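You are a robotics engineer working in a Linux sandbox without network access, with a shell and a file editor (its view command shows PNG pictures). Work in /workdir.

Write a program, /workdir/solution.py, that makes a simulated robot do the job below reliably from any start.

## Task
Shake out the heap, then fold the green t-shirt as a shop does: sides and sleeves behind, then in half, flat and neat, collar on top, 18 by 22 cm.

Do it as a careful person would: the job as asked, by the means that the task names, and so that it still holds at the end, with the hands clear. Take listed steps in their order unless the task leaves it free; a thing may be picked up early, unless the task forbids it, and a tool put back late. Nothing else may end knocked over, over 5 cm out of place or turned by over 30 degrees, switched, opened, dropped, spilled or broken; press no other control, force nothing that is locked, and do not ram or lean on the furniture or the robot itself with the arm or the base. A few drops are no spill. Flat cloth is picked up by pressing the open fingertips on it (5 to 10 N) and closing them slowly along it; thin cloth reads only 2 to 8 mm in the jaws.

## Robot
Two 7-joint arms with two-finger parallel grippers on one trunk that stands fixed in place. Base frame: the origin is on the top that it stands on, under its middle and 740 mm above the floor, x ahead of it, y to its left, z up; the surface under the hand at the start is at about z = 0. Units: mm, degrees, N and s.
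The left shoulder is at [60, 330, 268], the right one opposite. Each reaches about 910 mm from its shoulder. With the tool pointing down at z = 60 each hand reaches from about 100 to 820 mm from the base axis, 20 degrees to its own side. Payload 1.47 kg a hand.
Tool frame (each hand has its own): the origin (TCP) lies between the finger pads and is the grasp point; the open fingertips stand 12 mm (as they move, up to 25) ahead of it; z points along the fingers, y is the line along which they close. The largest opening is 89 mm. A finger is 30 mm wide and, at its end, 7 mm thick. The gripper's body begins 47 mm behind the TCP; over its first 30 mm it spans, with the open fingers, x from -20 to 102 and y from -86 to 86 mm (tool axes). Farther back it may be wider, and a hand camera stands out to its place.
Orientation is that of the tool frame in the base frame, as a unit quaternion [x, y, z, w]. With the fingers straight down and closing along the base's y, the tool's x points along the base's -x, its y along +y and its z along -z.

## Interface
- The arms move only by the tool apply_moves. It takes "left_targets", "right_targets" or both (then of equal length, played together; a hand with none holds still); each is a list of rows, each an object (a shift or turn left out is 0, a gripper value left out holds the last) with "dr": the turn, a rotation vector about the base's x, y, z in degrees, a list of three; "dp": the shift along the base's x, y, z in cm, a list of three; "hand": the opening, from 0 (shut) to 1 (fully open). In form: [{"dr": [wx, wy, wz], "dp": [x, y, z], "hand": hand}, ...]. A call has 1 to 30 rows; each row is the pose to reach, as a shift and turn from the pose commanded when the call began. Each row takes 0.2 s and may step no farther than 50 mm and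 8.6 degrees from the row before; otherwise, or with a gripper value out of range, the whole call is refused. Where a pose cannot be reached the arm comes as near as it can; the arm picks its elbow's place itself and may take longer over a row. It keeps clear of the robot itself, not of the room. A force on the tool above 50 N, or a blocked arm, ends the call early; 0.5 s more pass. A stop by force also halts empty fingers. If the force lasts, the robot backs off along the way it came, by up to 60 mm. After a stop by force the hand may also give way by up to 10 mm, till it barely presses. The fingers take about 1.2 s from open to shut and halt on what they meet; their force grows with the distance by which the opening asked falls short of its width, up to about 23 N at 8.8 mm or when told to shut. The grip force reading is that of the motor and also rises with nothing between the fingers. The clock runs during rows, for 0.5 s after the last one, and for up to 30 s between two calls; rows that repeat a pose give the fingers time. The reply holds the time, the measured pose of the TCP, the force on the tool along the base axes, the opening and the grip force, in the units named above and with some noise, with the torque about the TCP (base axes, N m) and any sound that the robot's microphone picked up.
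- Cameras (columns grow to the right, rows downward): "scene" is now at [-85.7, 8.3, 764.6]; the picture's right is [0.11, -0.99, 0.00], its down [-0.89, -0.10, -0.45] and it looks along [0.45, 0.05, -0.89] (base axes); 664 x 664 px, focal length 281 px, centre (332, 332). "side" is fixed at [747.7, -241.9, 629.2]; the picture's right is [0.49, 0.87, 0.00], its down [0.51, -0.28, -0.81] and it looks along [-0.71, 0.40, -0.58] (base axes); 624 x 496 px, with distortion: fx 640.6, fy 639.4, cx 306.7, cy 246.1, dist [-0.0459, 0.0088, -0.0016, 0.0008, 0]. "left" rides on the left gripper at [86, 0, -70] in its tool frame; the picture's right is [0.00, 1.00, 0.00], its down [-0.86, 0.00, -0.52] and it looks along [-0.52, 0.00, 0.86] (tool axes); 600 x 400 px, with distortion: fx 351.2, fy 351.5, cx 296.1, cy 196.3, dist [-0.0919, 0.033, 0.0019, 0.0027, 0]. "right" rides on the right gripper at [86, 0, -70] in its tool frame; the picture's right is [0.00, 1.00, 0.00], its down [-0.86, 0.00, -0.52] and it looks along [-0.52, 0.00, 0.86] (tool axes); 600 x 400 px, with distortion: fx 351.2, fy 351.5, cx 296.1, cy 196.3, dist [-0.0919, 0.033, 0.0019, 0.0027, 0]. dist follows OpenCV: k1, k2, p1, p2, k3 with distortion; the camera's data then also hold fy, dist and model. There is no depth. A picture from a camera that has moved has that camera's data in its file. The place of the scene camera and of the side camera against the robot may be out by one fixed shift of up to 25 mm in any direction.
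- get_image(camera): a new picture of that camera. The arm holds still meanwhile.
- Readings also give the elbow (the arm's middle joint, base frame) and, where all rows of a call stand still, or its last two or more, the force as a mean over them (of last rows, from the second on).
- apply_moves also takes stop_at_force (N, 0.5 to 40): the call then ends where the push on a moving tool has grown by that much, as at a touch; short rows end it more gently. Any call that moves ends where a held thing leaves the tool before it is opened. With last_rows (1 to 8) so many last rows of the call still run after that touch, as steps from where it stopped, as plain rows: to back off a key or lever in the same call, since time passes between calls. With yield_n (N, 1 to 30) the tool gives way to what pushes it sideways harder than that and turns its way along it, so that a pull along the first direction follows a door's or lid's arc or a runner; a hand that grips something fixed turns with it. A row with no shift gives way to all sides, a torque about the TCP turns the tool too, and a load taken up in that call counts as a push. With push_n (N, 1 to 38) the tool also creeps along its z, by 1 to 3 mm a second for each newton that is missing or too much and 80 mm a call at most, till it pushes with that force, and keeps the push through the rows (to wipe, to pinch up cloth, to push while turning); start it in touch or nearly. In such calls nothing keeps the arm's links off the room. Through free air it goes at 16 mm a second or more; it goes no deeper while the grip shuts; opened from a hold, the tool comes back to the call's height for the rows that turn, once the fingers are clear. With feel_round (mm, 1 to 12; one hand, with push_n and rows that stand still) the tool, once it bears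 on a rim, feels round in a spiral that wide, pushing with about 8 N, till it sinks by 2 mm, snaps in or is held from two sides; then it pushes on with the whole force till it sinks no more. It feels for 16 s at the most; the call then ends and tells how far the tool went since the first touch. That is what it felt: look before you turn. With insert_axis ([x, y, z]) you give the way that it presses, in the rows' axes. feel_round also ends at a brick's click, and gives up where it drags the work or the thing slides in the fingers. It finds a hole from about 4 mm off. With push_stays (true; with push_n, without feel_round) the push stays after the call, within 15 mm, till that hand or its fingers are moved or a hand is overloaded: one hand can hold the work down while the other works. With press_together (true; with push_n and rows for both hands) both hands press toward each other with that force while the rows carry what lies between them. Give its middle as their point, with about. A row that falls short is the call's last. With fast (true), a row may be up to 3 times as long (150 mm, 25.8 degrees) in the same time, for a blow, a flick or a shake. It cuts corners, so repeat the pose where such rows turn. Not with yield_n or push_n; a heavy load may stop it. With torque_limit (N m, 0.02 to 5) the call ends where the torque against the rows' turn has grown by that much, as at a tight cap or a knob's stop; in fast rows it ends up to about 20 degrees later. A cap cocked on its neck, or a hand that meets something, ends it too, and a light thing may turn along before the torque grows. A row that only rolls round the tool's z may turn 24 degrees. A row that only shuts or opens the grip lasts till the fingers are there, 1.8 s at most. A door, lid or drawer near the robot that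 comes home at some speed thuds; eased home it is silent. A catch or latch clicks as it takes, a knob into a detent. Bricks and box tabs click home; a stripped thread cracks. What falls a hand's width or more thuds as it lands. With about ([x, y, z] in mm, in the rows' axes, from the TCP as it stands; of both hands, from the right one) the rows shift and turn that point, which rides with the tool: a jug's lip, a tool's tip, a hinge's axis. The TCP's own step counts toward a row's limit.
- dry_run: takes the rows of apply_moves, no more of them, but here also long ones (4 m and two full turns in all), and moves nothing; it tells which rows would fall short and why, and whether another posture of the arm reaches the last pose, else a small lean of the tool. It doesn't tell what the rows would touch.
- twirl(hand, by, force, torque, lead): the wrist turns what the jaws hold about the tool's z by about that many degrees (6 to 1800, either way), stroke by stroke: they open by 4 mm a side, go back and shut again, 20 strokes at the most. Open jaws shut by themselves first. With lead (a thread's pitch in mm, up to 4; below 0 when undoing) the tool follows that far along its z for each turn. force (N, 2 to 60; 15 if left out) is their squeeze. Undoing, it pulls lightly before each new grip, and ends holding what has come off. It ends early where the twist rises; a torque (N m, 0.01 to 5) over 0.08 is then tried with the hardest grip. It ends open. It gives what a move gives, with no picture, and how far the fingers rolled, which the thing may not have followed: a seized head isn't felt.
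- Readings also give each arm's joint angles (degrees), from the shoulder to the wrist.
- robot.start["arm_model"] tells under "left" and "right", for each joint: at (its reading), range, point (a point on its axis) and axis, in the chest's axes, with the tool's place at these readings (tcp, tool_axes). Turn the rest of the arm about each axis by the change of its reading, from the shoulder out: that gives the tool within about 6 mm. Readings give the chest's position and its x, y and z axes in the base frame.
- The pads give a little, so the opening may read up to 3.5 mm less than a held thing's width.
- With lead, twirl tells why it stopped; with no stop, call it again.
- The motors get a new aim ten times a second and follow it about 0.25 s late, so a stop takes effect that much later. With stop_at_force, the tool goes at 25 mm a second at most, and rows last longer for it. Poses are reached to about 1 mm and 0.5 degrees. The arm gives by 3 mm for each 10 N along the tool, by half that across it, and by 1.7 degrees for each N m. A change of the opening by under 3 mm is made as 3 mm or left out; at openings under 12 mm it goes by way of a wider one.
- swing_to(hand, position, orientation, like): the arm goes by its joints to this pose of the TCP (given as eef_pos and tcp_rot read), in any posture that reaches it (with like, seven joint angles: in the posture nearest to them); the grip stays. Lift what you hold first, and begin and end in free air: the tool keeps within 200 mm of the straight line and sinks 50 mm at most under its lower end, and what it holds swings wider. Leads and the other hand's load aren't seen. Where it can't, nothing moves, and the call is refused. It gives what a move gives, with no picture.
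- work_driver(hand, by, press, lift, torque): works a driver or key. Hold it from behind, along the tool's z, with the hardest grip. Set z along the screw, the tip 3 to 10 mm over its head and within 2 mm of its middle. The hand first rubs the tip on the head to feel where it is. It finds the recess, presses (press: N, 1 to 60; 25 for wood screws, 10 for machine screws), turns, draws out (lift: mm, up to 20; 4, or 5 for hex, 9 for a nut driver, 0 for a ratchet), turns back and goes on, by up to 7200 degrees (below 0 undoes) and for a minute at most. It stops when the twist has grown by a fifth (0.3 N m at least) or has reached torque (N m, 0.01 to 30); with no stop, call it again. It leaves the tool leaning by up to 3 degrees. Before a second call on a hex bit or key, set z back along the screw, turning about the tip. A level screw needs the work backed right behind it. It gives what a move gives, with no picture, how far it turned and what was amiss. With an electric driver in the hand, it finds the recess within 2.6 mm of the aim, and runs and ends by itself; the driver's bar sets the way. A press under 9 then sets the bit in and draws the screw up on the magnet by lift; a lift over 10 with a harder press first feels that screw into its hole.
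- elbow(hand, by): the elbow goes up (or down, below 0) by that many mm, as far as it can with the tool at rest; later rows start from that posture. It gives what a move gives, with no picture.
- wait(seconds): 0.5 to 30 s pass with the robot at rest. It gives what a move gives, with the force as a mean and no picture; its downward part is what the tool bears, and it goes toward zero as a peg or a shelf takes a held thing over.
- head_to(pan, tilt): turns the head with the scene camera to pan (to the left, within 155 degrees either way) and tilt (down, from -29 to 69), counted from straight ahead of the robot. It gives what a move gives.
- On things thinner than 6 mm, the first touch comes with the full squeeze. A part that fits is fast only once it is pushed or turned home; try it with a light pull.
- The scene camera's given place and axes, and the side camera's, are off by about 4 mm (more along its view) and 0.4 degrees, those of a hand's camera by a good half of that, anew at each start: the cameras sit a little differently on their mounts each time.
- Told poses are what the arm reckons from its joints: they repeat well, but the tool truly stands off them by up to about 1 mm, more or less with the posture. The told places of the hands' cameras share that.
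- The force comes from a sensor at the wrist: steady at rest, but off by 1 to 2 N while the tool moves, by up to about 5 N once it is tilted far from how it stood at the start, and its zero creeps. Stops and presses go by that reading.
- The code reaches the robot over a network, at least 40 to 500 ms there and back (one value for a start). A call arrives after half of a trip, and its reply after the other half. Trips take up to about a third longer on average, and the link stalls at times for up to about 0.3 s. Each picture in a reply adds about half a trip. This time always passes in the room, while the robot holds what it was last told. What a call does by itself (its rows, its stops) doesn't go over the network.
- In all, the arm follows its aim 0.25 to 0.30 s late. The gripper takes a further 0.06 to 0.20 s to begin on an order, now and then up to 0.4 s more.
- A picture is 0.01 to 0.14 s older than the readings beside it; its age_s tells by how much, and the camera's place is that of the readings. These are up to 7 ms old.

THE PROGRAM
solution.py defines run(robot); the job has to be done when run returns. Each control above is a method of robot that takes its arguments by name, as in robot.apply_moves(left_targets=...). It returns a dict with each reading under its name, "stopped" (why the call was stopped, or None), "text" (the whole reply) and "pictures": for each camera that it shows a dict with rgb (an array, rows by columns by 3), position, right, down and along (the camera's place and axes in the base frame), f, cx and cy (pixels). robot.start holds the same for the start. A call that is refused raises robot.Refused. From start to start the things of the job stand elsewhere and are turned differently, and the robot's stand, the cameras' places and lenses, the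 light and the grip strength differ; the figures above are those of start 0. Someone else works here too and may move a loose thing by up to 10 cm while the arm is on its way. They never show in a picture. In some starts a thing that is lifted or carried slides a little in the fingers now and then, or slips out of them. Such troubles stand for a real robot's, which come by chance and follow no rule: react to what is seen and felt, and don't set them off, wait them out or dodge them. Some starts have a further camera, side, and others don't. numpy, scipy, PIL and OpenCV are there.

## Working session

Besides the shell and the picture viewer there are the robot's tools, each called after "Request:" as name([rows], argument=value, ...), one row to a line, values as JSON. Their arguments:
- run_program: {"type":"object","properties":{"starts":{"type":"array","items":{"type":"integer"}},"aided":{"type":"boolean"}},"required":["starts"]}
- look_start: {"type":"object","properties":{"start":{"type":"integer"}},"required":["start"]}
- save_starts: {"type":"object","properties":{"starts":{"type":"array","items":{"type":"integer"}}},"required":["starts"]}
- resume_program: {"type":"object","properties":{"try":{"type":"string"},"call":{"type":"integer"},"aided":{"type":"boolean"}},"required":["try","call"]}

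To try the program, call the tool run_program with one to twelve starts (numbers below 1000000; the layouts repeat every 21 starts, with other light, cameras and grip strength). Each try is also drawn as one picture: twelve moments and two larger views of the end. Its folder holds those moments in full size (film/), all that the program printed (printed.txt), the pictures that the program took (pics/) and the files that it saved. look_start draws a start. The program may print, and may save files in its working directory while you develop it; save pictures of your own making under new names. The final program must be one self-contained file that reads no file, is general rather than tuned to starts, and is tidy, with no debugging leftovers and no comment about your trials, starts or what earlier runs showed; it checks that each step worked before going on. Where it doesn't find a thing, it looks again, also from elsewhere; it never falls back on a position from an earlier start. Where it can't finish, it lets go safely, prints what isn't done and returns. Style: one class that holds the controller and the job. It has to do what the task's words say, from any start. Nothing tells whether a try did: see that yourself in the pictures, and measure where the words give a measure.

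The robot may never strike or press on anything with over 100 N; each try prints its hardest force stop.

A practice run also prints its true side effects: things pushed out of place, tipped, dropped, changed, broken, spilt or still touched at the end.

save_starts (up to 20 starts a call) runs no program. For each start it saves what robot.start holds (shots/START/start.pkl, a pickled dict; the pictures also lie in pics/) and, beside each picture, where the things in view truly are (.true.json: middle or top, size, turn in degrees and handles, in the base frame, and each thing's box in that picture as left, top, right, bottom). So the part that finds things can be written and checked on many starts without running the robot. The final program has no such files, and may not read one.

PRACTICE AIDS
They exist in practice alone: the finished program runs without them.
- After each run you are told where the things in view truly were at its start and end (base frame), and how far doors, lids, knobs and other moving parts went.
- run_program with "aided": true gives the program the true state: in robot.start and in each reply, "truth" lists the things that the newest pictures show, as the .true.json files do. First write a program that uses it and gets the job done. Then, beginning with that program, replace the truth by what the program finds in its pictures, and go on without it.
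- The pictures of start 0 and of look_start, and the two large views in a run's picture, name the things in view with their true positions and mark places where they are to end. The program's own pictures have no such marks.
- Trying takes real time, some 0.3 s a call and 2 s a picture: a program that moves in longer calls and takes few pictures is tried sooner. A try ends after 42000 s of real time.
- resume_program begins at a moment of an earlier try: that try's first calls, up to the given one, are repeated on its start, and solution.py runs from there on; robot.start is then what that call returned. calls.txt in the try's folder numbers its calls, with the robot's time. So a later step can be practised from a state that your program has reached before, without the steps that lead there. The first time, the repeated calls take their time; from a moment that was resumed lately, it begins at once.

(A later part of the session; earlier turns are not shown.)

View /workdir/v/a.png

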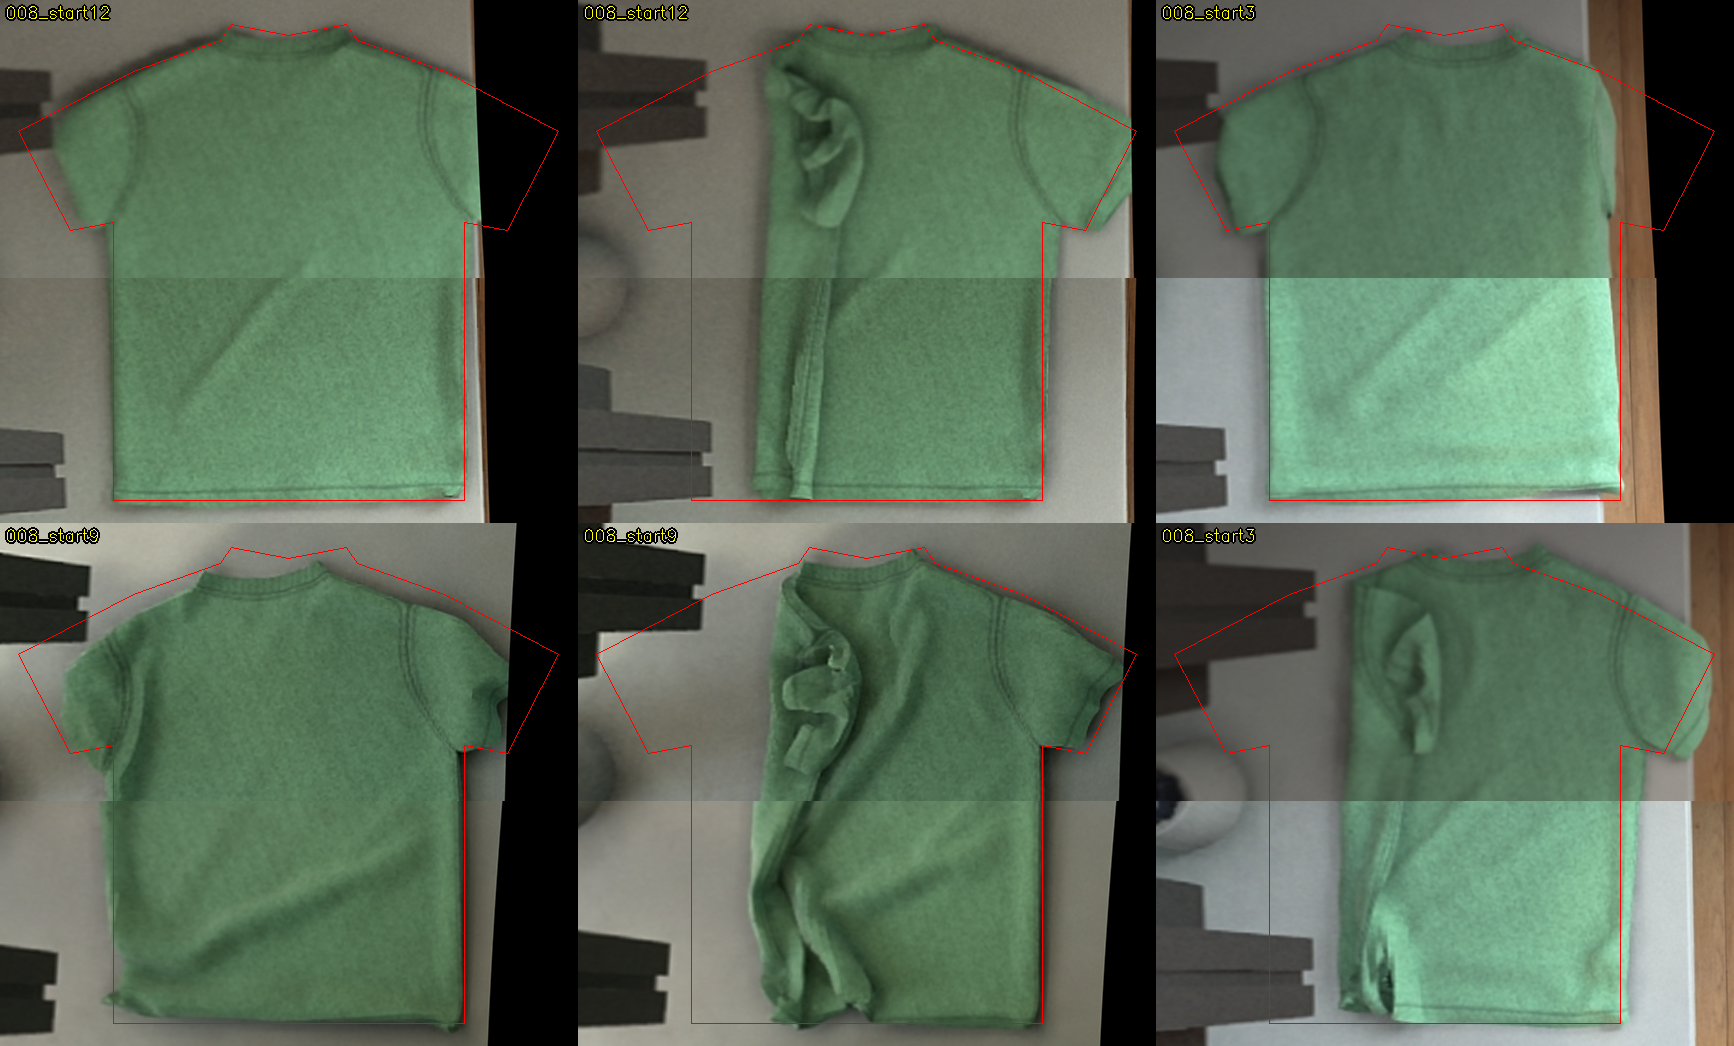

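```bash
cd /workdir && wc -l main.py dev.py fakebot.py t_mc.py && sed -n 1,420p main.py
```

```text
  764 main.py
   51 dev.py
   39 fakebot.py
   60 t_mc.py
  914 total
"""Shakes out a heaped t-shirt, lays it on its front and folds it as a shop does.

A hand's pose is [x, y, z, yaw, lean_x, lean_y, gap]: the place of the shut fingertips (mm), the way the hand
camera stands out (degrees from the base's x; the fingers close across it), how far the wrist leans toward x and y
(degrees) and the opening (mm). A step maps hands to poses. The shirt's own axes are across (from its middle line)
and up (from its hem).
"""
import cv2
import numpy as np
from scipy import ndimage, optimize
from scipy.spatial.transform import Rotation

HANDS = ("left", "right")
SIDE = {"left": 1.0, "right": -1.0}
OTHER = {"left": "right", "right": "left"}
TIP = 24.5
FULL_GAP = 89.0
PINCH_GAP = 38.0
CELL = 2.0
WIDTH, LENGTH = 180.0, 220.0
HALF_OUTLINE = np.array([(0, 0), (157, 0), (157, 245), (180, 225), (224, 290), (145, 378), (54, 420), (0, 405)], float)
HALF_BODY = HALF_OUTLINE[1, 0]
SHIRT_LENGTH = HALF_OUTLINE[:, 1].max()
MAST = np.array([(0, 0, 40, 58), (20, 0, 90, 45), (-80, 0, 780, 60)]
                + [(-15 - 65 * f, 0, 100 + 680 * f, 25) for f in np.linspace(0, 1, 16)], float)


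class Trouble(Exception):
    """A step did not work."""


def unit(v):
    return np.asarray(v, float) / max(np.linalg.norm(v), 1e-9)


def heading(v):
    return np.degrees(np.arctan2(v[1], v[0]))


def toward(degrees):
    return np.array([np.cos(np.radians(degrees)), np.sin(np.radians(degrees))])


def pose(xy, z, yaw=0.0, lean=(0.0, 0.0), gap=0.0):
    return np.array([xy[0], xy[1], z, yaw, lean[0], lean[1], gap], float)


def changed(old, **parts):
    new = old.copy()
    for name, value in parts.items():
        new[{"x": 0, "y": 1, "xy": slice(0, 2), "z": 2, "yaw": 3, "lean": slice(4, 6), "gap": 6}[name]] = value
    return new


def tool_frame(p):
    turn = Rotation.from_rotvec([-p[5], p[4], 0.0], degrees=True) * Rotation.from_euler("zx", [-p[3], 180.0], degrees=True)
    return p[:3] - TIP * turn.as_matrix()[:, 2], turn


def disc(radius):
    return cv2.getStructuringElement(cv2.MORPH_ELLIPSE, (2 * radius + 1, 2 * radius + 1))


def trace(corners, spacing):
    """Evenly spaced points round a polygon."""
    ring = np.vstack([corners, corners[:1]])
    way = np.r_[0.0, np.cumsum(np.linalg.norm(np.diff(ring, axis=0), axis=1))]
    at = np.arange(0.0, way[-1], spacing)
    return np.c_[np.interp(at, way, ring[:, 0]), np.interp(at, way, ring[:, 1])]


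class ShirtFolder:
    def __init__(self, robot):
        self.robot = robot
        self.state = robot.start
        chest = np.array(self.state["chest position"], float)
        self.arm = {}
        for hand in HANDS:
            m = self.state["arm_model"][hand]
            self.arm[hand] = dict(at=np.array(m["at"]), range=np.array(m["range"]), points=np.array(m["point"]) + chest,
                                  axes=np.array([unit(a) for a in m["axis"]]), tcp=np.array(m["tcp"]) + chest,
                                  frame=np.array(m["tool_axes"]).T)
        self.aim = {hand: self.measured(hand) for hand in HANDS}
        self.X, self.Y = np.meshgrid(np.arange(-100.0, 620.0, CELL), np.arange(-480.0, 480.0, CELL), indexing="ij")
        self.table_end = None
        self.cloth = self.print = self.seen = None

    # ------------------------------------------------------------ readings

    def joints(self, hand):
        return np.array(self.state[hand + "_joint angles"], float)

    def force(self, hand):
        return np.array(self.state[hand + "_contact_force"], float)

    def holds(self, hand):
        return self.aim[hand][6] == 0.0 and self.state[hand + "_gripper_width"] > 0.8

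    def measured(self, hand):
        tcp = np.array(self.state[hand + "_eef_pos"], float)
        turn = Rotation.from_quat(self.state[hand + "_tcp_rot"])
        along = turn.as_matrix()[:, 2]
        lean = -unit(along[:2]) * np.degrees(np.arctan2(np.linalg.norm(along[:2]), -along[2]))
        yaw = heading((Rotation.from_rotvec([lean[1], -lean[0], 0.0], degrees=True) * turn).as_matrix()[:, 0])
        rough = heading(tcp - self.arm[hand]["points"][0]) + SIDE[hand] * self.joints(hand)[6]
        yaw += 360.0 * np.round((rough - yaw) / 360.0)
        return np.r_[tcp + TIP * along, yaw, lean, self.state[hand + "_gripper_width"]]

    # ------------------------------------------------------------ arm model

    def forward(self, hand, q):
        """Tool place, tool axes, joint points and joint axes for each posture in q."""
        arm, n = self.arm[hand], len(q)
        turns = Rotation.from_rotvec((np.radians(q - arm["at"])[:, :, None] * arm["axes"]).reshape(-1, 3))
        turns = turns.as_matrix().reshape(n, 7, 3, 3)
        R, t = np.tile(np.eye(3), (n, 1, 1)), np.zeros((n, 3))
        points, axes = np.empty((n, 7, 3)), np.empty((n, 7, 3))
        for k, (point, axis) in enumerate(zip(arm["points"], arm["axes"])):
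            points[:, k], axes[:, k] = R @ point + t, R @ axis
            R = R @ turns[:, k]
            t = points[:, k] - R @ point
        return R @ arm["tcp"] + t, R @ arm["frame"], points, axes

    def solve(self, hand, q, goal, swivel=None):
        """Least joint motion from each posture in q to the goal, and the miss; swivel also moves the elbow."""
        place, turn = tool_frame(goal)
        limits = self.arm[hand]["range"]
        for k in range(9):
            tcp, R, points, axes = self.forward(hand, q)
            miss = np.c_[(place - tcp) / 1000.0, Rotation.from_matrix(turn.as_matrix() @ R.transpose(0, 2, 1)).as_rotvec()]
            if k == 8 or (k and np.abs(miss).max() < 1e-3):
                return q, np.linalg.norm(miss, axis=1) * 1000.0
            Jt = np.concatenate([np.cross(axes, tcp[:, None] - points) / 1000.0, axes], axis=2)
            J = Jt.transpose(0, 2, 1)
            step = np.degrees((Jt @ np.linalg.solve(J @ Jt + 1e-5 * np.eye(6), miss[:, :, None]))[:, :, 0])
            step *= np.minimum(1.0, 15.0 / (np.abs(step).max(axis=1, keepdims=True) + 1e-9))
            if k == 0 and swivel is not None:
                free = np.linalg.svd(J)[2][:, -1]
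                moved = (np.cross(axes[:, :3], points[:, 3:4] - points[:, :3]) * free[:, :3, None]).sum(axis=1)
                outward = np.cross(points[:, 4] - points[:, 1], points[:, 3] - points[:, 1])
                step += free * (np.sign((moved * outward).sum(axis=1)) * swivel)[:, None]
            q = np.clip(q + step, limits[:, 0], limits[:, 1])

    def room(self, hand, q):
        """How far the elbow keeps inside its own space over the table, and the joints inside their ranges."""
        _, _, points, axes = self.forward(hand, q)
        elbow, axis = points[:, 3], axes[:, 3]
        bulk = 105.0 * np.abs(axis) + 48.0 * np.sqrt(np.maximum(1.0 - axis ** 2, 0.0))
        aside, limits = SIDE[hand] * elbow[:, 1], self.arm[hand]["range"]
        return np.minimum.reduce([465.0 - aside - bulk[:, 1], elbow[:, 0] - bulk[:, 0] + 185.0, 0.25 * (aside - 140.0),
                                  80.0 * (0.55 - np.abs(axis[:, 2])), 5.0 * np.minimum(q - limits[:, 0], limits[:, 1] - q).min(axis=1)])

    def body(self, hand, q):
        """Balls (x, y, z, radius) that cover the arm in each posture; the first six are its column."""
        tcp, R, p, a = self.forward(hand, q)
        x, y, z = R.transpose(2, 0, 1)
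        forearm = a[:, 4] * np.sign((a[:, 4] * (p[:, 4] - p[:, 3])).sum(axis=1))[:, None]
        links = [(p[:, 1] * [1, 1, 0], p[:, 1], 58), (p[:, 1], p[:, 3], 52), (p[:, 3] - 55 * a[:, 3], p[:, 3] + 55 * a[:, 3], 50),
                 (p[:, 4] - 340 * forearm, p[:, 4], 46), (p[:, 4], tcp - 247 * z, 48), (tcp - 247 * z, tcp - 85 * z, 42),
                 (tcp - 70 * z, tcp - 70 * z + 82 * x, 25), (tcp - 45 * z - 48 * y, tcp - 45 * z + 48 * y, 22),
                 (tcp - 45 * z, tcp + 5 * z, 22)]
        return np.stack([np.c_[start + (end - start) * f, np.full(len(q), radius)]
                         for start, end, radius in links for f in np.linspace(0, 1, 6)], axis=1)

    @staticmethod
    def clearance(first, second):
        a, b = first[..., :3], second[..., :3]
        square = (a * a).sum(axis=-1)[..., :, None] + (b * b).sum(axis=-1)[..., None, :] - 2.0 * a @ b.swapaxes(-1, -2)
        return (np.sqrt(np.maximum(square, 0.0)) - first[..., :, None, 3] - second[..., None, :, 3]).min(axis=(-1, -2))

    def follow(self, hand, q, poses):
        """Leads each posture in q through the poses; gives its balls and its margin at every one."""
        track, misses = [q], [np.zeros(len(q))]
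        for last, goal in zip(poses[:-1], poses[1:]):
            q, miss = (q, misses[-1]) if (last == goal)[:6].all() else self.solve(hand, q, goal)
            track.append(q)
            misses.append(miss)
        q = np.vstack(track)
        balls = self.body(hand, q)
        moving = balls[:, 6:]
        margin = np.minimum.reduce([
            40.0 - 3.0 * np.concatenate(misses), self.room(hand, q) + 15.0, self.clearance(moving, MAST) - 3.0,
            self.clearance(balls[:, 30:], balls[0, :6]) - 3.0,
            (np.minimum(625.0 - moving[..., 0], 485.0 - np.abs(moving[..., 1])) - moving[..., 3]).min(axis=1)])
        return balls.reshape(len(track), -1, *balls.shape[1:]), margin.reshape(len(track), -1)

    def rows(self, steps, speed, turn):
        """For each hand its poses from now on, at most speed mm and turn degrees apart."""
        rows = {hand: [self.aim[hand]] for hand in HANDS}
        for step in steps:
            change = {hand: p - rows[hand][-1] for hand, p in step.items()}
            n = max(int(np.ceil(max((np.linalg.norm(d[:3]) + 0.45 * np.linalg.norm(d[4:6])) / speed,
                                    np.linalg.norm(d[3:6]) / turn, 1e-6))) for d in change.values())
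            for hand, poses in rows.items():
                poses += [step[hand] - change[hand] * (n - k) / n if hand in step else poses[-1] for k in range(1, n + 1)]
        return rows

    def shortfall(self, steps):
        """By how much the steps would take an arm too near the other, the mast or the bounds of its space."""
        rows = self.rows(steps, 35.0, 15.0)
        (left, left_margin), (right, right_margin) = (self.follow(hand, self.joints(hand)[None], rows[hand]) for hand in HANDS)
        margins = np.hstack([left_margin, right_margin, self.clearance(left, right) - 8.0])
        return (np.minimum(0.0, margins[0] - 3.0) - margins.min(axis=0)).max()

    # ------------------------------------------------------------ motion

    def call(self, name, **arguments):
        try:
            self.state = getattr(self.robot, name)(**arguments)
        except self.robot.Refused as refusal:
            raise Trouble("a move was refused: %s" % refusal)
        return self.state

    def swing(self, hand, goal, q):
        place, turn = tool_frame(goal)
        stopped = self.call("swing_to", hand=hand, position=place.tolist(), orientation=turn.as_quat().tolist(), like=q.tolist())["stopped"]
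        self.aim[hand] = np.r_[(self.measured(hand) if stopped else goal)[:6], self.aim[hand][6]]
        if stopped:
            raise Trouble(stopped)

    def prepare(self, steps):
        """Swivels the elbows first if the coming steps would leave them too little room."""
        rows = self.rows(steps, 35.0, 15.0)
        now = {hand: self.follow(hand, self.joints(hand)[None], rows[hand]) for hand in HANDS}
        for hand in sorted(HANDS, key=lambda h: now[h][1].min()):
            other = now[OTHER[hand]][0]
            if min(now[hand][1].min(), self.clearance(now[hand][0], other).min() - 2.0) >= 16.0:
                continue
            chain, fits = [np.tile(self.joints(hand), (2, 1))], [np.ones(2, bool)]
            for _ in range(12):
                pair, miss = self.solve(hand, chain[-1], self.aim[hand], swivel=np.array([7.0, -7.0]))
                chain.append(pair)
                fits.append(fits[-1] & (miss < 3.0))
            options = np.vstack(chain)
            balls, margin = self.follow(hand, options, rows[hand])
            margin = np.minimum(margin, self.clearance(balls, other) - 8.0)
            fits = np.concatenate(fits) & (np.minimum.accumulate(margin[0].reshape(-1, 2)).ravel() >= min(margin[0, 0] - 3.0, 0.0))
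            margin = np.where(fits, margin.min(axis=0), -np.inf)
            best = np.argmax(np.minimum(margin, 40.0) - 0.08 * np.abs(options - options[0]).max(axis=1))
            if margin[best] > max(margin[0] + 5.0, -40.0):
                stride = 8 if self.aim[hand][2] < 80.0 or self.holds(hand) else 14
                for q in options[best:1:-stride][::-1]:
                    self.swing(hand, self.aim[hand], q)
                now[hand] = self.follow(hand, self.joints(hand)[None], rows[hand])

    def move(self, steps, speed=45.0, rest=0, **options):
        """Plays the steps at speed mm a row, with rest still rows at the end."""
        if self.shortfall(steps) > 0.0:
            self.prepare(steps)
            if self.shortfall(steps) > 0.0:
                raise Trouble("the arms have too little room for a move")
        fast = speed > 49.0
        rows = self.rows(steps, speed, 18.0 if fast else 8.0)
        rows = {hand: poses[1:] + poses[-1:] * rest for hand, poses in rows.items() if any(hand in step for step in steps)}
        if fast:
            options["fast"] = True
        while len(next(iter(rows.values()))):
            count = min([30] + [k for hand in rows for k, p in enumerate(rows[hand]) if np.abs(p - self.aim[hand])[3:6].sum() > 170.0])
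            for hand in rows:
                place0, turn0 = tool_frame(self.aim[hand])
                frames = [(tool_frame(p), p[6]) for p in rows[hand][:count]]
                options[hand + "_targets"] = [{"dp": ((place - place0) / 10.0).tolist(), "hand": float(np.clip(gap / FULL_GAP, 0, 1)),
                                               "dr": (turn * turn0.inv()).as_rotvec(degrees=True).tolist()} for (place, turn), gap in frames]
            stopped = self.call("apply_moves", **options)["stopped"]
            for hand in rows:
                self.aim[hand], rows[hand] = rows[hand][:count][-1].copy(), rows[hand][count:]
            if stopped:
                for hand in HANDS:
                    self.aim[hand][:6] = self.measured(hand)[:6]
                if "stop_at_force" in options and "left the tool" not in stopped:
                    return
                raise Trouble(stopped)

    def eased(self, hand, p):
        """The pose, leaning away from the arm's own column as far as the elbow needs."""
        out = p[:2] - self.arm[hand]["points"][0, :2]
        need = np.interp(p[2], (0, 40, 100, 200, 300, 400, 480), (228, 255, 300, 340, 345, 310, 250))
        way = unit(unit(out) + (1.0, 0.0))
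        lean = p[4:6].copy()
        while np.linalg.norm(out + 4.5 * lean) < need and np.linalg.norm(lean) < 38.0:
            lean += 0.5 * way
        return changed(p, lean=lean)

    def route(self, steps, start=None):
        """The steps cut into short ones, each leaning as the elbows need."""
        last, route = dict(start or self.aim), []
        for step in steps:
            n = max(int(np.ceil(max(np.linalg.norm((p - last[hand])[:3]) / 80.0, 1e-6))) for hand, p in step.items())
            route += [{hand: self.eased(hand, p + (last[hand] - p) * (n - k) / n) for hand, p in step.items()} for k in range(1, n + 1)]
            last.update(step)
        return route

    def travel(self, steps, speed=95.0, then=(), rest=0):
        route = self.route(steps)
        self.prepare(route + list(then))
        self.move(route, speed, rest)

    @staticmethod
    def look_pose(hand):
        return pose((430.0, 170.0 * SIDE[hand]), 430.0)

    def get_ready(self):
        """Brings both arms over the table with their elbows tucked in."""
        for hand in sorted(HANDS, key=lambda h: SIDE[h] * self.aim[h][1]):
            q, _ = self.solve(hand, np.array([[0.0, -10.0, 20.0, 90.0, 3.0, 100.0, 20.0]]), self.look_pose(hand))
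            self.swing(hand, self.look_pose(hand), q[0])

    def withdraw(self, hands):
        """Takes empty hands up to where they look down on the table."""
        up = {}
        for hand in hands:
            p, home = self.aim[hand], self.look_pose(hand)
            up[hand] = changed(p + 0.3 * (home - p), x=max(p[0], 0.6 * p[0] + 0.4 * home[0]), z=max(p[2], 170.0), gap=p[6])
        self.travel([up, {hand: self.look_pose(hand) for hand in hands}])

    # ------------------------------------------------------------ gripping

    def grip_pose(self, hand, xy, closing, like=None):
        """A pose on the table whose fingers close along the given way, with a yaw near like."""
        like = -40.0 * SIDE[hand] if like is None else like
        yaw = like + (heading(closing) - like) % 180.0 - 90.0
        out, tilt = xy - self.arm[hand]["points"][0, :2], toward(yaw)
        lean = np.clip((236.0 - np.linalg.norm(out)) / (4.5 * max(abs(tilt @ unit(out)), 0.1)), 0.0, 20.0)
        return pose(xy, 0.0, yaw, lean * tilt * np.sign(tilt @ out), PINCH_GAP)

    def pinch(self, grips, then=(), hover=40.0, high=None):
        """Presses the open fingertips on the cloth and closes them along it."""
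        down = {hand: changed(p, z=p[2] + 2.0 + 0.26 * np.linalg.norm(p[4:6])) for hand, p in grips.items()}
        above = {hand: changed(p, z=hover) for hand, p in grips.items()}
        high = high or {hand: changed(p, z=hover + 110.0, x=max(p[0], 0.5 * p[0] + 170.0)) for hand, p in grips.items()}
        self.travel([high, above], then=[down] + list(then))
        self.prepare([down] + list(then))
        free = {hand: self.force(hand)[2] for hand in grips}
        self.move([down], speed=22.0, rest=1)
        pressed = {hand: changed(p, z=p[2] - np.clip(0.3 * (5.0 - self.force(hand)[2] + free[hand]), -5.0, 2.5)) for hand, p in down.items()}
        self.move([{hand: changed(p, z=p[2] + 0.15 * k, gap=p[6] * max(1.0 - k / 3.0, 0.0)) for hand, p in pressed.items()} for k in range(7)])
        self.confirm(grips)

    def confirm(self, hands):
        for hand in hands:
            if not self.holds(hand):
                raise Trouble("the %s hand holds no cloth" % hand)

    def release(self, away):
        """Opens the hands and draws each out of the cloth by its shift."""
        opened = {hand: changed(self.aim[hand], gap=46.0) for hand in away}
        steps = [{hand: changed(p, z=p[2] + 0.3 * k) for hand, p in opened.items()} for k in range(1, 5)]
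        for share, rise in ((0.5, 14.0), (1.0, 42.0)):
            steps.append({hand: self.eased(hand, changed(p, xy=p[:2] + share * np.array(away[hand]), z=p[2] + rise)) for hand, p in opened.items()})
        self.move(steps)

    def put_down(self):
        """Lays whatever is held on the table and takes both hands away."""
        holding = [hand for hand in HANDS if self.holds(hand)]
        if holding:
            middle = np.mean([self.aim[hand][:2] for hand in holding], axis=0)
            over = {hand: changed(self.aim[hand], xy=(300.0, 0.0) + self.aim[hand][:2] - middle, lean=(0, 0)) for hand in holding}
            empty = [hand for hand in HANDS if hand not in holding]
            if empty and self.aim[empty[0]][2] < 100.0:
                self.release({empty[0]: (0.0, 0.0)})
            if empty:
                self.withdraw(empty)
                self.travel([{empty[0]: changed(self.aim[empty[0]], y=290.0 * SIDE[empty[0]])}])
            self.travel([over, {hand: changed(p, z=60.0) for hand, p in over.items()}], speed=60.0)
        self.release({hand: (0.0, 0.0) for hand in HANDS})
        self.withdraw(HANDS)

    # ------------------------------------------------------------ vision

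    def picture(self, camera):
        return self.robot.get_image(camera=camera)["pictures"][camera]

    @staticmethod
    def project(picture, points):
        d = points - np.asarray(picture["position"])
        depth = d @ np.asarray(picture["along"])
        ahead = depth > 1.0
        depth = np.where(ahead, depth, 1.0)
        x, y = d @ np.asarray(picture["right"]) / depth, d @ np.asarray(picture["down"]) / depth
        if picture.get("dist") is not None:
            k1, k2, p1, p2, k3 = picture["dist"]
            r2 = x * x + y * y
            ahead &= r2 < 2.5
            s = 1 + r2 * (k1 + r2 * (k2 + r2 * k3))
            x, y = x * s + 2 * p1 * x * y + p2 * (r2 + 2 * x * x), y * s + p1 * (r2 + 2 * y * y) + 2 * p2 * x * y
        u, v = picture["f"] * x + picture["cx"], picture.get("fy", picture["f"]) * y + picture["cy"]
        return np.where(ahead, u, -9.0).astype(np.float32), np.where(ahead, v, -9.0).astype(np.float32)

    def tints(self, picture, points):
        """Green against red and against blue at the points, counted from the table's grey, and which points show."""
        light = np.log(cv2.GaussianBlur(picture["rgb"].astype(np.float32), (0, 0), 0.7) + 8.0)
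        tint = np.dstack([light[..., 1] - light[..., 0], light[..., 1] - light[..., 2]])
        height, width = tint.shape[:2]

        def sample(places):
            u, v = self.project(picture, places)
            return cv2.remap(tint, u, v, cv2.INTER_LINEAR), (u > 1) & (v > 1) & (u < width - 2) & (v < height - 2)

        table, shown = sample(np.dstack(np.meshgrid(np.arange(100.0, 400.0, 8.0), np.arange(-380.0, 380.0, 8.0), [0.0])))
        grey = shown & (np.abs(table).max(axis=2) < 0.14)
        values, shown = sample(points)
        return values - (np.median(table[grey], axis=0) if grey.sum() > 50 else 0.0), shown

    @staticmethod
    def green(tint):
        a, b = tint[..., 0], tint[..., 1]
        return (0.83 * a + 0.56 * b > 0.17) & (b > 0.25 * a) & (a > 0.5 * b)

    @staticmethod
    def printed(tint, green):
        """Where the chest print lies: a pale patch with green dots."""
        greenness = np.ascontiguousarray(tint[..., 0])
        dots = cv2.morphologyEx(greenness, cv2.MORPH_TOPHAT, disc(4)) > 0.1
        dots &= (ndimage.uniform_filter(green.astype(float), 9) < 0.6) & (np.abs(ndimage.uniform_filter(tint[..., 1], 9) - 0.1) < 0.12)
        core = cv2.morphologyEx(cv2.morphologyEx(dots.astype(np.uint8), cv2.MORPH_CLOSE, disc(8)), cv2.MORPH_OPEN, disc(4))
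        return (cv2.morphologyEx(core | green, cv2.MORPH_CLOSE, disc(14)) & cv2.dilate(core, disc(14)) & (core | ~green)) > 0

    @staticmethod
    def largest(mask):
        labels, n = ndimage.label(ndimage.binary_opening(mask))
```

```bash
cd /workdir && sed -n 420,900p main.py
```

```text
        labels, n = ndimage.label(ndimage.binary_opening(mask))
        return labels == 1 + np.argmax(np.bincount(labels.ravel(), minlength=2)[1:])

    def survey(self, hands=HANDS):
        """Maps the cloth on the table from above with the cameras of these hands."""
        self.withdraw(hands)
        grid = np.dstack([self.X, self.Y, np.full_like(self.X, 3.0)])
        cloth, self.seen = np.ones(self.X.shape, bool), np.zeros(self.X.shape, bool)
        bare, self.print = np.zeros(self.X.shape, bool), np.zeros(self.X.shape, bool)
        for hand in hands:
            picture = self.picture(hand)
            tint, shown = self.tints(picture, grid)
            place, turn = tool_frame(self.aim[hand])
            fingers = [(x, s * y, z) for x, y, z in ((18, 13, 28), (20, 40, -20), (20, 60, -45)) for s in (-1, 1)]
            hidden = np.zeros(picture["rgb"].shape[:2], np.uint8)
            rim = np.c_[self.project(picture, place + turn.apply(fingers))]
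            cv2.fillConvexPoly(hidden, cv2.convexHull(rim.astype(np.int32)), 1)
            shown &= cv2.remap(hidden, *self.project(picture, grid), cv2.INTER_NEAREST) == 0
            green = self.green(tint)
            printed = self.printed(tint, green) & shown
            cloth &= green | printed | ~shown
            self.print |= printed
            bare |= shown & (np.abs(tint).max(axis=2) < 0.2)
            self.seen |= shown
        cloth &= self.seen
        if self.table_end is None:
            beyond = ((bare | cloth)[:, np.abs(self.Y[0]) < 350.0].mean(axis=1) < 0.4) & (self.X[:, 0] > 300.0)
            self.table_end = self.X[np.argmax(beyond), 0] - 3.0
        self.seen &= self.X < self.table_end
        self.cloth = ndimage.binary_fill_holes(self.largest(ndimage.binary_closing(cloth & self.seen, iterations=2)))
        self.print &= self.cloth
        if self.cloth.sum() * CELL ** 2 < 4000.0:
            raise Trouble("the shirt is not in sight")

    def cloth_points(self):
        return np.c_[self.X[self.cloth], self.Y[self.cloth]]

    def rim(self):
        """The cloth's outline as a ring of points."""
        ring = max(cv2.findContours(self.cloth.astype(np.uint8), cv2.RETR_EXTERNAL, cv2.CHAIN_APPROX_NONE)[0], key=len)[:, 0]
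        return trace(np.c_[self.X[ring[:, 1], 0], self.Y[0, ring[:, 0]]], 3.0)

    def tips(self, radius=30.0):
        """Corners of the outline: each one's place, its way into the cloth and the share of cloth round it."""
        ring, points = self.rim(), self.cloth_points()
        around = disc(int(radius / CELL)).astype(np.float32)
        share = cv2.filter2D((self.cloth | ~self.seen).astype(np.float32), -1, around / around.sum())
        share[cv2.dilate(self.print.astype(np.uint8), disc(10)) > 0] = 1.0
        share = ndimage.map_coordinates(share, ((ring - (self.X[0, 0], self.Y[0, 0])) / CELL).T, order=1)
        found = np.flatnonzero((share == ndimage.minimum_filter1d(share, 21, mode="wrap")) & (share < 0.44))
        return [(ring[k], unit(points[np.linalg.norm(points - ring[k], axis=1) < 1.3 * radius].mean(axis=0) - ring[k]), share[k]) for k in found]

    def find_hem(self):
        """The two hem corners and the way from the hem into the shirt, if they lie free."""
        ring, best = self.rim(), (np.inf, None)
        tips = [tip for tip in self.tips() if tip[2] < 0.38]
        for k, (a, into_a, _) in enumerate(tips):
            for b, into_b, _ in tips[:k]:
                span, along = np.linalg.norm(b - a), unit(b - a)
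                up = np.array([-along[1], along[0]])
                up *= np.sign(up @ (into_a + into_b))
                if not 1.72 * HALF_BODY < span < 2.15 * HALF_BODY:
                    continue
                edges = np.vstack([np.linspace(a + 70.0 * up, a, 6), np.linspace(a, b, 12), np.linspace(b, b + 70.0 * up, 6)])
                off = np.linalg.norm(edges[:, None] - ring[None], axis=2).min(axis=1)
                if off.max() < 28.0 and off.mean() < min(11.0, best[0]):
                    best = (off.mean(), (a, b, up))
        return best[1]

    def hanging(self, hands):
        """The held cloth as the head sees it: how deep it hangs along the hands' line, and the area of print."""
        x, z = (np.mean([self.aim[hand][k] for hand in hands]) for k in (0, 2))
        Z, Y = np.meshgrid(np.arange(z - 30.0, -30.0, -3.0), np.arange(-360.0, 360.0, 3.0), indexing="ij")
        tint, shown = self.tints(self.picture("scene"), np.dstack([np.full_like(Z, x), Y, Z]))
        ends = [self.aim[hand][1] for hand in hands]
        green = self.green(tint) & shown & (Y > min(ends) - 130.0) & (Y < max(ends) + 130.0)
        cloth = ndimage.binary_fill_holes(self.largest(ndimage.binary_closing(green, iterations=3)))
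        if cloth.sum() < 1000:
            raise Trouble("no shirt hangs from the hands")
        return Y[0], np.where(cloth, z - Z, 0.0).max(axis=0), 9.0 * (cloth & ~green).sum()

    def locate(self, outline, origin, angle):
        """Fits an outline in the shirt's axes to the cloth; gives its origin, its axes and its misfit."""
        distance = CELL * (ndimage.distance_transform_edt(~self.cloth) - ndimage.distance_transform_edt(self.cloth))
        sure = ndimage.binary_erosion(self.seen, iterations=5)
        points = trace(outline, 8.0)

        def axes(angle):
            return np.array([toward(angle), toward(angle - 90.0)])

        def misses(fit):
            cells = ((fit[:2] + points @ axes(fit[2]) - (self.X[0, 0], self.Y[0, 0])) / CELL).T
            return ndimage.map_coordinates(distance, cells, order=1, mode="nearest") * ndimage.map_coordinates(sure, cells, order=0)

        fit = np.r_[origin, angle]
        for scale in (25.0, 5.0):
            fit = optimize.least_squares(misses, fit, loss="cauchy", f_scale=scale, diff_step=None, x_scale=(1.0, 1.0, 0.3), max_nfev=25).x
        return fit[:2], axes(fit[2]), np.abs(misses(fit))

    # ------------------------------------------------------------ shaking out

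    def shake(self, hands, drop):
        up = {hand: self.aim[hand] for hand in hands}
        down = {hand: changed(p, z=p[2] - drop) for hand, p in up.items()}
        self.move([down, down, up, up] * 2, speed=140.0, rest=3)
        self.confirm(hands)

    def pair(self, middle, z, span, turn=0.0, leans=((0, 0), (0, 0)), yaws=(-90.0, 90.0)):
        """A step with the hands span apart round a middle, their line turned from the base's y."""
        return {hand: pose(middle + SIDE[hand] * span / 2.0 * toward(90.0 + turn), z, yaw + turn, lean)
                for hand, lean, yaw in zip(HANDS, leans, yaws)}

    def pick_up(self):
        """Takes the heap by the tab that sticks out most; gives the hand that holds it."""
        choices = []
        for tip, into, share in self.tips():
            xy = tip + 13.0 * into
            for hand in HANDS:
                reach = np.linalg.norm(xy - self.arm[hand]["points"][0, :2])
                if np.linalg.norm(xy) > 135.0 and 250.0 < reach < 700.0 and xy[0] < self.table_end - 20.0:
                    choices.append((share + reach / 5000.0, hand, xy, into))
        if not choices:
            raise Trouble("no edge of the shirt is in reach")
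        _, hand, xy, into = min(choices, key=lambda choice: choice[0])
        self.step_aside(OTHER[hand])
        self.pinch({hand: self.grip_pose(hand, xy, into)}, hover=85.0)
        return hand

    def step_aside(self, hand):
        self.travel([{hand: pose((450.0, 310.0 * SIDE[hand]), 330.0)}])

    def trail_from_one(self, hand):
        """Shakes the shirt from one hand and trails it over the table, its lowest corner last."""
        s, p = SIDE[hand], self.aim[hand]
        top = pose((330.0, -70.0 * s), 590.0, 0.0, (-5.0, 35.0 * s))
        self.travel([{hand: changed(p, z=150.0, x=np.clip(p[0], 280.0, 380.0), y=0.5 * p[1], gap=0.0)}, {hand: top}], speed=80.0)
        self.shake([hand], 130.0)
        depth = min(self.hanging([hand])[1].max(), 540.0)
        touch = pose((320.0, -170.0 * s), depth, 0.0, (-10.0, 35.0 * s))
        self.travel([{hand: touch}, {hand: pose((320.0, 230.0 * s), max(depth - 370.0, 60.0))}], speed=48.0)
        self.confirm([hand])

    def stretch(self):
        """Lifts the shirt with both hands, draws it taut and shakes it; gives the span."""
        span = np.clip(np.linalg.norm(self.aim["left"][:2] - self.aim["right"][:2]), 230.0, 420.0)
        yaws = [np.clip(self.aim[hand][3], *sorted((0.0, -60.0 * SIDE[hand]))) for hand in HANDS]
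        lifted = {hand: changed(self.aim[hand], z=max(self.aim[hand][2], 70.0)) for hand in HANDS}
        self.travel([lifted, self.pair((400.0, 0.0), 490.0, max(0.85 * span, 230.0), yaws=yaws)], speed=80.0)
        self.confirm(HANDS)
        self.move([self.pair((400.0, 0.0), 490.0, 480.0, yaws=yaws)], speed=10.0, stop_at_force=2.5)
        span = self.aim["left"][1] - self.aim["right"][1] - 16.0
        self.move([self.pair((400.0, 0.0), 490.0, span, yaws=yaws)])
        self.shake(HANDS, 110.0)
        return span

    def trail_from_both(self, depth):
        """Trails the hanging shirt away from the robot, so that its lowest part lies flat near the robot."""
        end = min(self.table_end - 40.0, 450.0)
        way = [(205.0, depth + 20.0), (end, max(depth - (end - 205.0) + 45.0, 60.0)), (end, 30.0)]
        self.travel([{hand: changed(self.aim[hand], x=x, z=z) for hand in HANDS} for x, z in way[:1]], speed=60.0, rest=1)
        self.travel([{hand: changed(self.aim[hand], x=x, z=z, yaw=0.0, lean=(20.0, 12.0 * SIDE[hand])) for hand in HANDS} for x, z in way[1:]], speed=42.0)
        self.confirm(HANDS)

    def take_tail(self, hand, way):
        """Pinches the corner that lies farthest along the given way."""
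        tips = [tip for tip in self.tips() if np.linalg.norm(tip[0] - self.aim[OTHER[hand]][:2]) > 170.0]
        if not tips:
            raise Trouble("no corner of the shirt lies free")
        tip, into, _ = max(tips, key=lambda tip: tip[0] @ way - 150.0 * tip[2])
        self.pinch({hand: self.grip_pose(hand, tip + 16.0 * into, into)}, hover=50.0)

    def open_up(self):
        """Goes from corner to corner until both hands hold the hem."""
        older = self.pick_up()
        self.trail_from_one(older)
        self.survey([OTHER[older]])
        self.take_tail(OTHER[older], np.array([0.0, -SIDE[older]]))
        for _ in range(7):
            span = self.stretch()
            places, depths, _ = self.hanging(HANDS)
            hand = self.hand_to_move(span, places, depths, older)
            if hand is None:
                return span
            self.trail_from_both(min(depths.max(), 430.0))
            self.release({hand: (10.0, 10.0 * SIDE[hand])})
            self.survey([hand])
            older = OTHER[hand]
            if self.find_hem():
                self.release({older: (10.0, 10.0 * SIDE[older])})
                self.survey()
                return self.take_hem()
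            self.take_tail(hand, np.array([-1.0, 0.0]))
        raise Trouble("the hem did not come free")

    def hand_to_move(self, span, places, depths, older):
        return older

    def take_hem(self):
        """Pinches both hem corners and lifts the shirt by them; gives the span."""
        hem = self.find_hem()
        if not hem:
            raise Trouble("the hem does not lie free")
        a, b, up = hem
        if (a - b) @ (-0.3, 1.0) < 0.0:
            a, b = b, a
        turn = (heading(a - b) + 90.0) % 360.0 - 180.0
        grips = {hand: self.grip_pose(hand, corner - 18.0 * SIDE[hand] * unit(a - b) + 15.0 * up, up, turn - 90.0 * SIDE[hand])
                 for hand, corner in zip(HANDS, (a, b))}
        span = 2.0 * HALF_BODY - 34.0
        middle = (a + b) / 2.0
        lift = [self.pair(middle + ((380.0, 0.0) - middle) * f, 60.0 + 430.0 * f, span, turn * (1.0 - f)) for f in np.linspace(0, 1, 5)]
        self.pinch(grips, then=self.route(lift, grips))
        self.travel(lift, speed=80.0)
        self.confirm(HANDS)
        self.move([self.pair((380.0, 0.0), 530.0, span)])
        self.shake(HANDS, 90.0)
        return span

    def lay_out(self, span):
        """Lays the shirt that hangs by its hem across the table, front down, the hem to the left."""
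        self.travel([self.pair((380.0, 0.0), 470.0, span)], rest=1)
        turn = -90.0 if self.hanging(HANDS)[2] > 3500.0 else 90.0
        if turn < 0.0:
            half, full, end = np.array([((0, 12), (25, 22)), ((0, 39), (25, 24)), ((0, 8), (10, 0))], float)
        else:
            half, full, end = np.array([((6, 0), (3, 0)), ((0, 28), (0, 0)), ((12, -10), (2, 0))], float)

        def step(middle, z, share, leans, lag):
            yaws = [-90.0 * SIDE[hand] - (lag * turn if SIDE[hand] * turn < 0.0 else 0.0) for hand in HANDS]
            return self.pair(middle, z, span, turn * share, leans, yaws)

        x, y = 325.0, 172.0
        swing = [step((380.0 + (x - 365.0) * f * f, (y - 445.0) * f), 470.0 - 25.0 * f, f,
                      2.0 * f * half if f <= 0.5 else half + (full - half) * (2.0 * f - 1.0), 0.15 * f * f) for f in np.linspace(0, 1, 7)[1:]]
        down = [step((x + 8.0, y - 400.0), 375.0, 1.0, 0.85 * full + 0.15 * end, 0.13), step((x, y - 25.0), 15.0, 1.0, end, 0.05),
                step((x, y), 8.0, 1.0, end, 0.05)]
        self.prepare(swing + down)
        self.move(swing, speed=48.0, rest=1)
        self.move(down, speed=40.0)
        self.confirm(HANDS)
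        self.release({hand: (20.0, 20.0) for hand in HANDS})
        back = [self.pair((x + 50.0, 110.0), 130.0, 300.0, 0.8 * turn, ((12, 0), (12, 0))), self.pair((390.0, 20.0), 300.0, 320.0, 0.4 * turn)]
        self.travel(back)

    # ------------------------------------------------------------ folding

    @staticmethod
    def outline(near=-np.inf, far=np.inf):
        """The shirt's outline with its sides folded in at these lines."""
        whole = np.vstack([HALF_OUTLINE, HALF_OUTLINE[-2:0:-1] * (-1.0, 1.0)])
        points = trace(whole, 4.0)
        points = points[(points[:, 0] > near) & (points[:, 0] < far)]
        return points

    def fold_side(self, side, origin, axes, line, middle_x):
        """Draws the shirt by one side until its middle lies at middle_x, then folds that side in at the line."""
        own = (self.cloth_points() - origin) @ axes.T
        corner = own[np.argmax(side * own[:, 0] - own[:, 1])]
        upper = own[own[:, 1] > 0.55 * SHIRT_LENGTH]
        sleeve = upper[side * upper[:, 0] > (side * upper[:, 0]).max() - 6.0].mean(axis=0)
        inset = PINCH_GAP / 2.0 - 3.0
        spots = {"left": corner + (-side * inset, 17.0), "right": sleeve - (side * inset, 0.0)}
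        if side > 0.0:
            spots["right"][0] -= max((origin + spots["right"] @ axes)[0] + PINCH_GAP / 2.0 + 8.0 - self.table_end, 0.0)
        grips = {hand: self.grip_pose(hand, origin + spot @ axes, axes[0], -90.0 * SIDE[hand]) for hand, spot in spots.items()}
        pull = max(side * (middle_x - (origin + 200.0 * axes[1])[0]), 0.0) + PINCH_GAP / 2.0
        leans = {(-1.0, "left"): ((16, -18), (24, -8), (30, 0), (self.LEAN, 0)), (-1.0, "right"): ((38, -12), (38, 5), (32, 10), (self.LEAN, 0)),
                 (1.0, "left"): ((0, 0), (0, 0), (-8, -4), (-0.6 * self.LEAN, -8)), (1.0, "right"): ((0, 0), (0, 0), (-8, 4), (-0.6 * self.LEAN, 8))}
        steps = [{}, {}, {}, {}]
        for hand, spot in spots.items():
            flap = side * (spot[0] - line) - PINCH_GAP / 2.0
            way = ((flap, 10.0), (0.45 * flap, 8.0 + 0.85 * self.RISE * flap), (-0.35 * flap, 10.0 + self.RISE * flap), (3.0 - flap, 10.0))
            for step, (out, z), lean in zip(steps, way, leans[side, hand]):
                step[hand] = pose(origin + (line + side * (pull + out), spot[1]) @ axes, z, grips[hand][3], lean)
        self.pinch(grips, then=steps)
        self.move(steps[:1], speed=25.0)
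        self.note()
        self.move(steps[1:], speed=25.0)
        self.confirm(HANDS)
        self.note()
        self.release({hand: -30.0 * side * axes[0] for hand in HANDS})
        return origin + side * pull * axes[0]

    def strip(self):
        """The rectangle round the cloth: its middle, its axes (across, up) and its size."""
        points = self.cloth_points()
        middle, size, angle = cv2.minAreaRect(points.astype(np.float32))
        axes = np.array([toward((angle + 45.0) % 90.0 - 45.0), toward((angle + 45.0) % 90.0 - 135.0)])
        return np.array(middle), axes, np.ptp(points @ axes.T, axis=0)

    def fold_in_half(self):
        """Carries the collar end over onto the hem."""
        middle, axes, size = self.strip()
        own = (self.cloth_points() - middle) @ axes.T
        leans = {"left": ((8, 0), (16, -5), (14, 0), (4, 14)), "right": ((8, 0), (12, 0), (5, -3), (-10, -4))}
        grips, steps = {}, [{}, {}, {}]
        centre = np.mean(np.percentile(own[:, 0], (2, 98)))
        for hand in HANDS:
            across = centre + 68.0 * SIDE[hand]
            column = own[np.abs(own[:, 0] - across) < 12.0, 1]
            start = column.max() - 5.0 - (PINCH_GAP / 2.0 - 3.0)
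            yaw = heading(axes[0]) + (0.0 if hand == "left" else 180.0)
            grips[hand] = pose(middle + (across, start) @ axes, 3.0, yaw, leans[hand][0][0] * axes[0], PINCH_GAP)
            end = own[:, 1].min() + (own[:, 1].max() - start) + PINCH_GAP / 2.0
            for step, (share, z), lean in zip(steps, ((0.25, 10.0 + 170.0 * self.HRISE), (0.65, 15.0 + 180.0 * self.HRISE), (1.0, 22.0)), leans[hand][1:]):
                step[hand] = pose(middle + (across, start + share * (end - start)) @ axes, z, yaw, lean)
        self.travel([{"right": pose((400.0, -170.0), 260.0, 90.0, gap=PINCH_GAP)},
                     {"right": changed(grips["right"], x=grips["right"][0] + 35.0, y=-170.0, z=100.0)}])
        self.pinch(grips, steps, high={"left": changed(grips["left"], x=grips["left"][0] + 70.0, y=-150.0, z=120.0, lean=(14, 0))})
        self.move(steps[:2], speed=30.0)
        self.note()
        self.move(steps[2:], speed=30.0)
        self.confirm(HANDS)
        self.note()
        self.release({"left": (8.0, 30.0), "right": (-8.0, 12.0)})
        self.travel([{"left": pose((440.0, 220.0), 130.0, 0.0, (0, 10), 46.0), "right": pose((260.0, 0.0), 130.0, 150.0, gap=46.0)}])

    def fold(self):
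        self.survey()
        origin, axes, misfit = self.locate(self.outline(), (325.0, 187.0), 0.0)
        print("flat", origin.round(), axes[0].round(3), misfit.mean().round(1), misfit.max().round(), CELL ** 2 * self.print.sum())
        origin = self.fold_side(-1.0, origin, axes, -WIDTH / 2.0, np.clip(self.table_end - 215.0, 235.0, 300.0))
        self.survey()
        origin, axes, misfit = self.locate(self.outline(-WIDTH / 2.0), origin, heading(axes[0]))
        own = (self.cloth_points() - origin) @ axes.T
        edge = np.median([own[np.abs(own[:, 1] - up) < 5.0, 0].min() for up in np.arange(40.0, 380.0, 20.0)])
        print("one side", origin.round(), axes[0].round(3), misfit.mean().round(1), misfit.max().round(), "edge", round(edge))
        self.fold_side(1.0, origin, axes, edge + WIDTH, min(self.table_end - 108.0, 330.0))
        self.survey()
        print("strip", *[np.round(v, 2) for v in self.strip()])
        self.fold_in_half()
        self.survey()
        print("folded", *[np.round(v, 2) for v in self.strip()], CELL ** 2 * self.print.sum())

    def run(self):
        self.get_ready()
        for _ in range(self.ATTEMPTS):
            try:
                self.survey()
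                self.lay_out(self.take_hem() if self.find_hem() else self.open_up())
                self.fold()
                return
            except Trouble as trouble:
                print("Starting again:", trouble)
                self.put_down()
```

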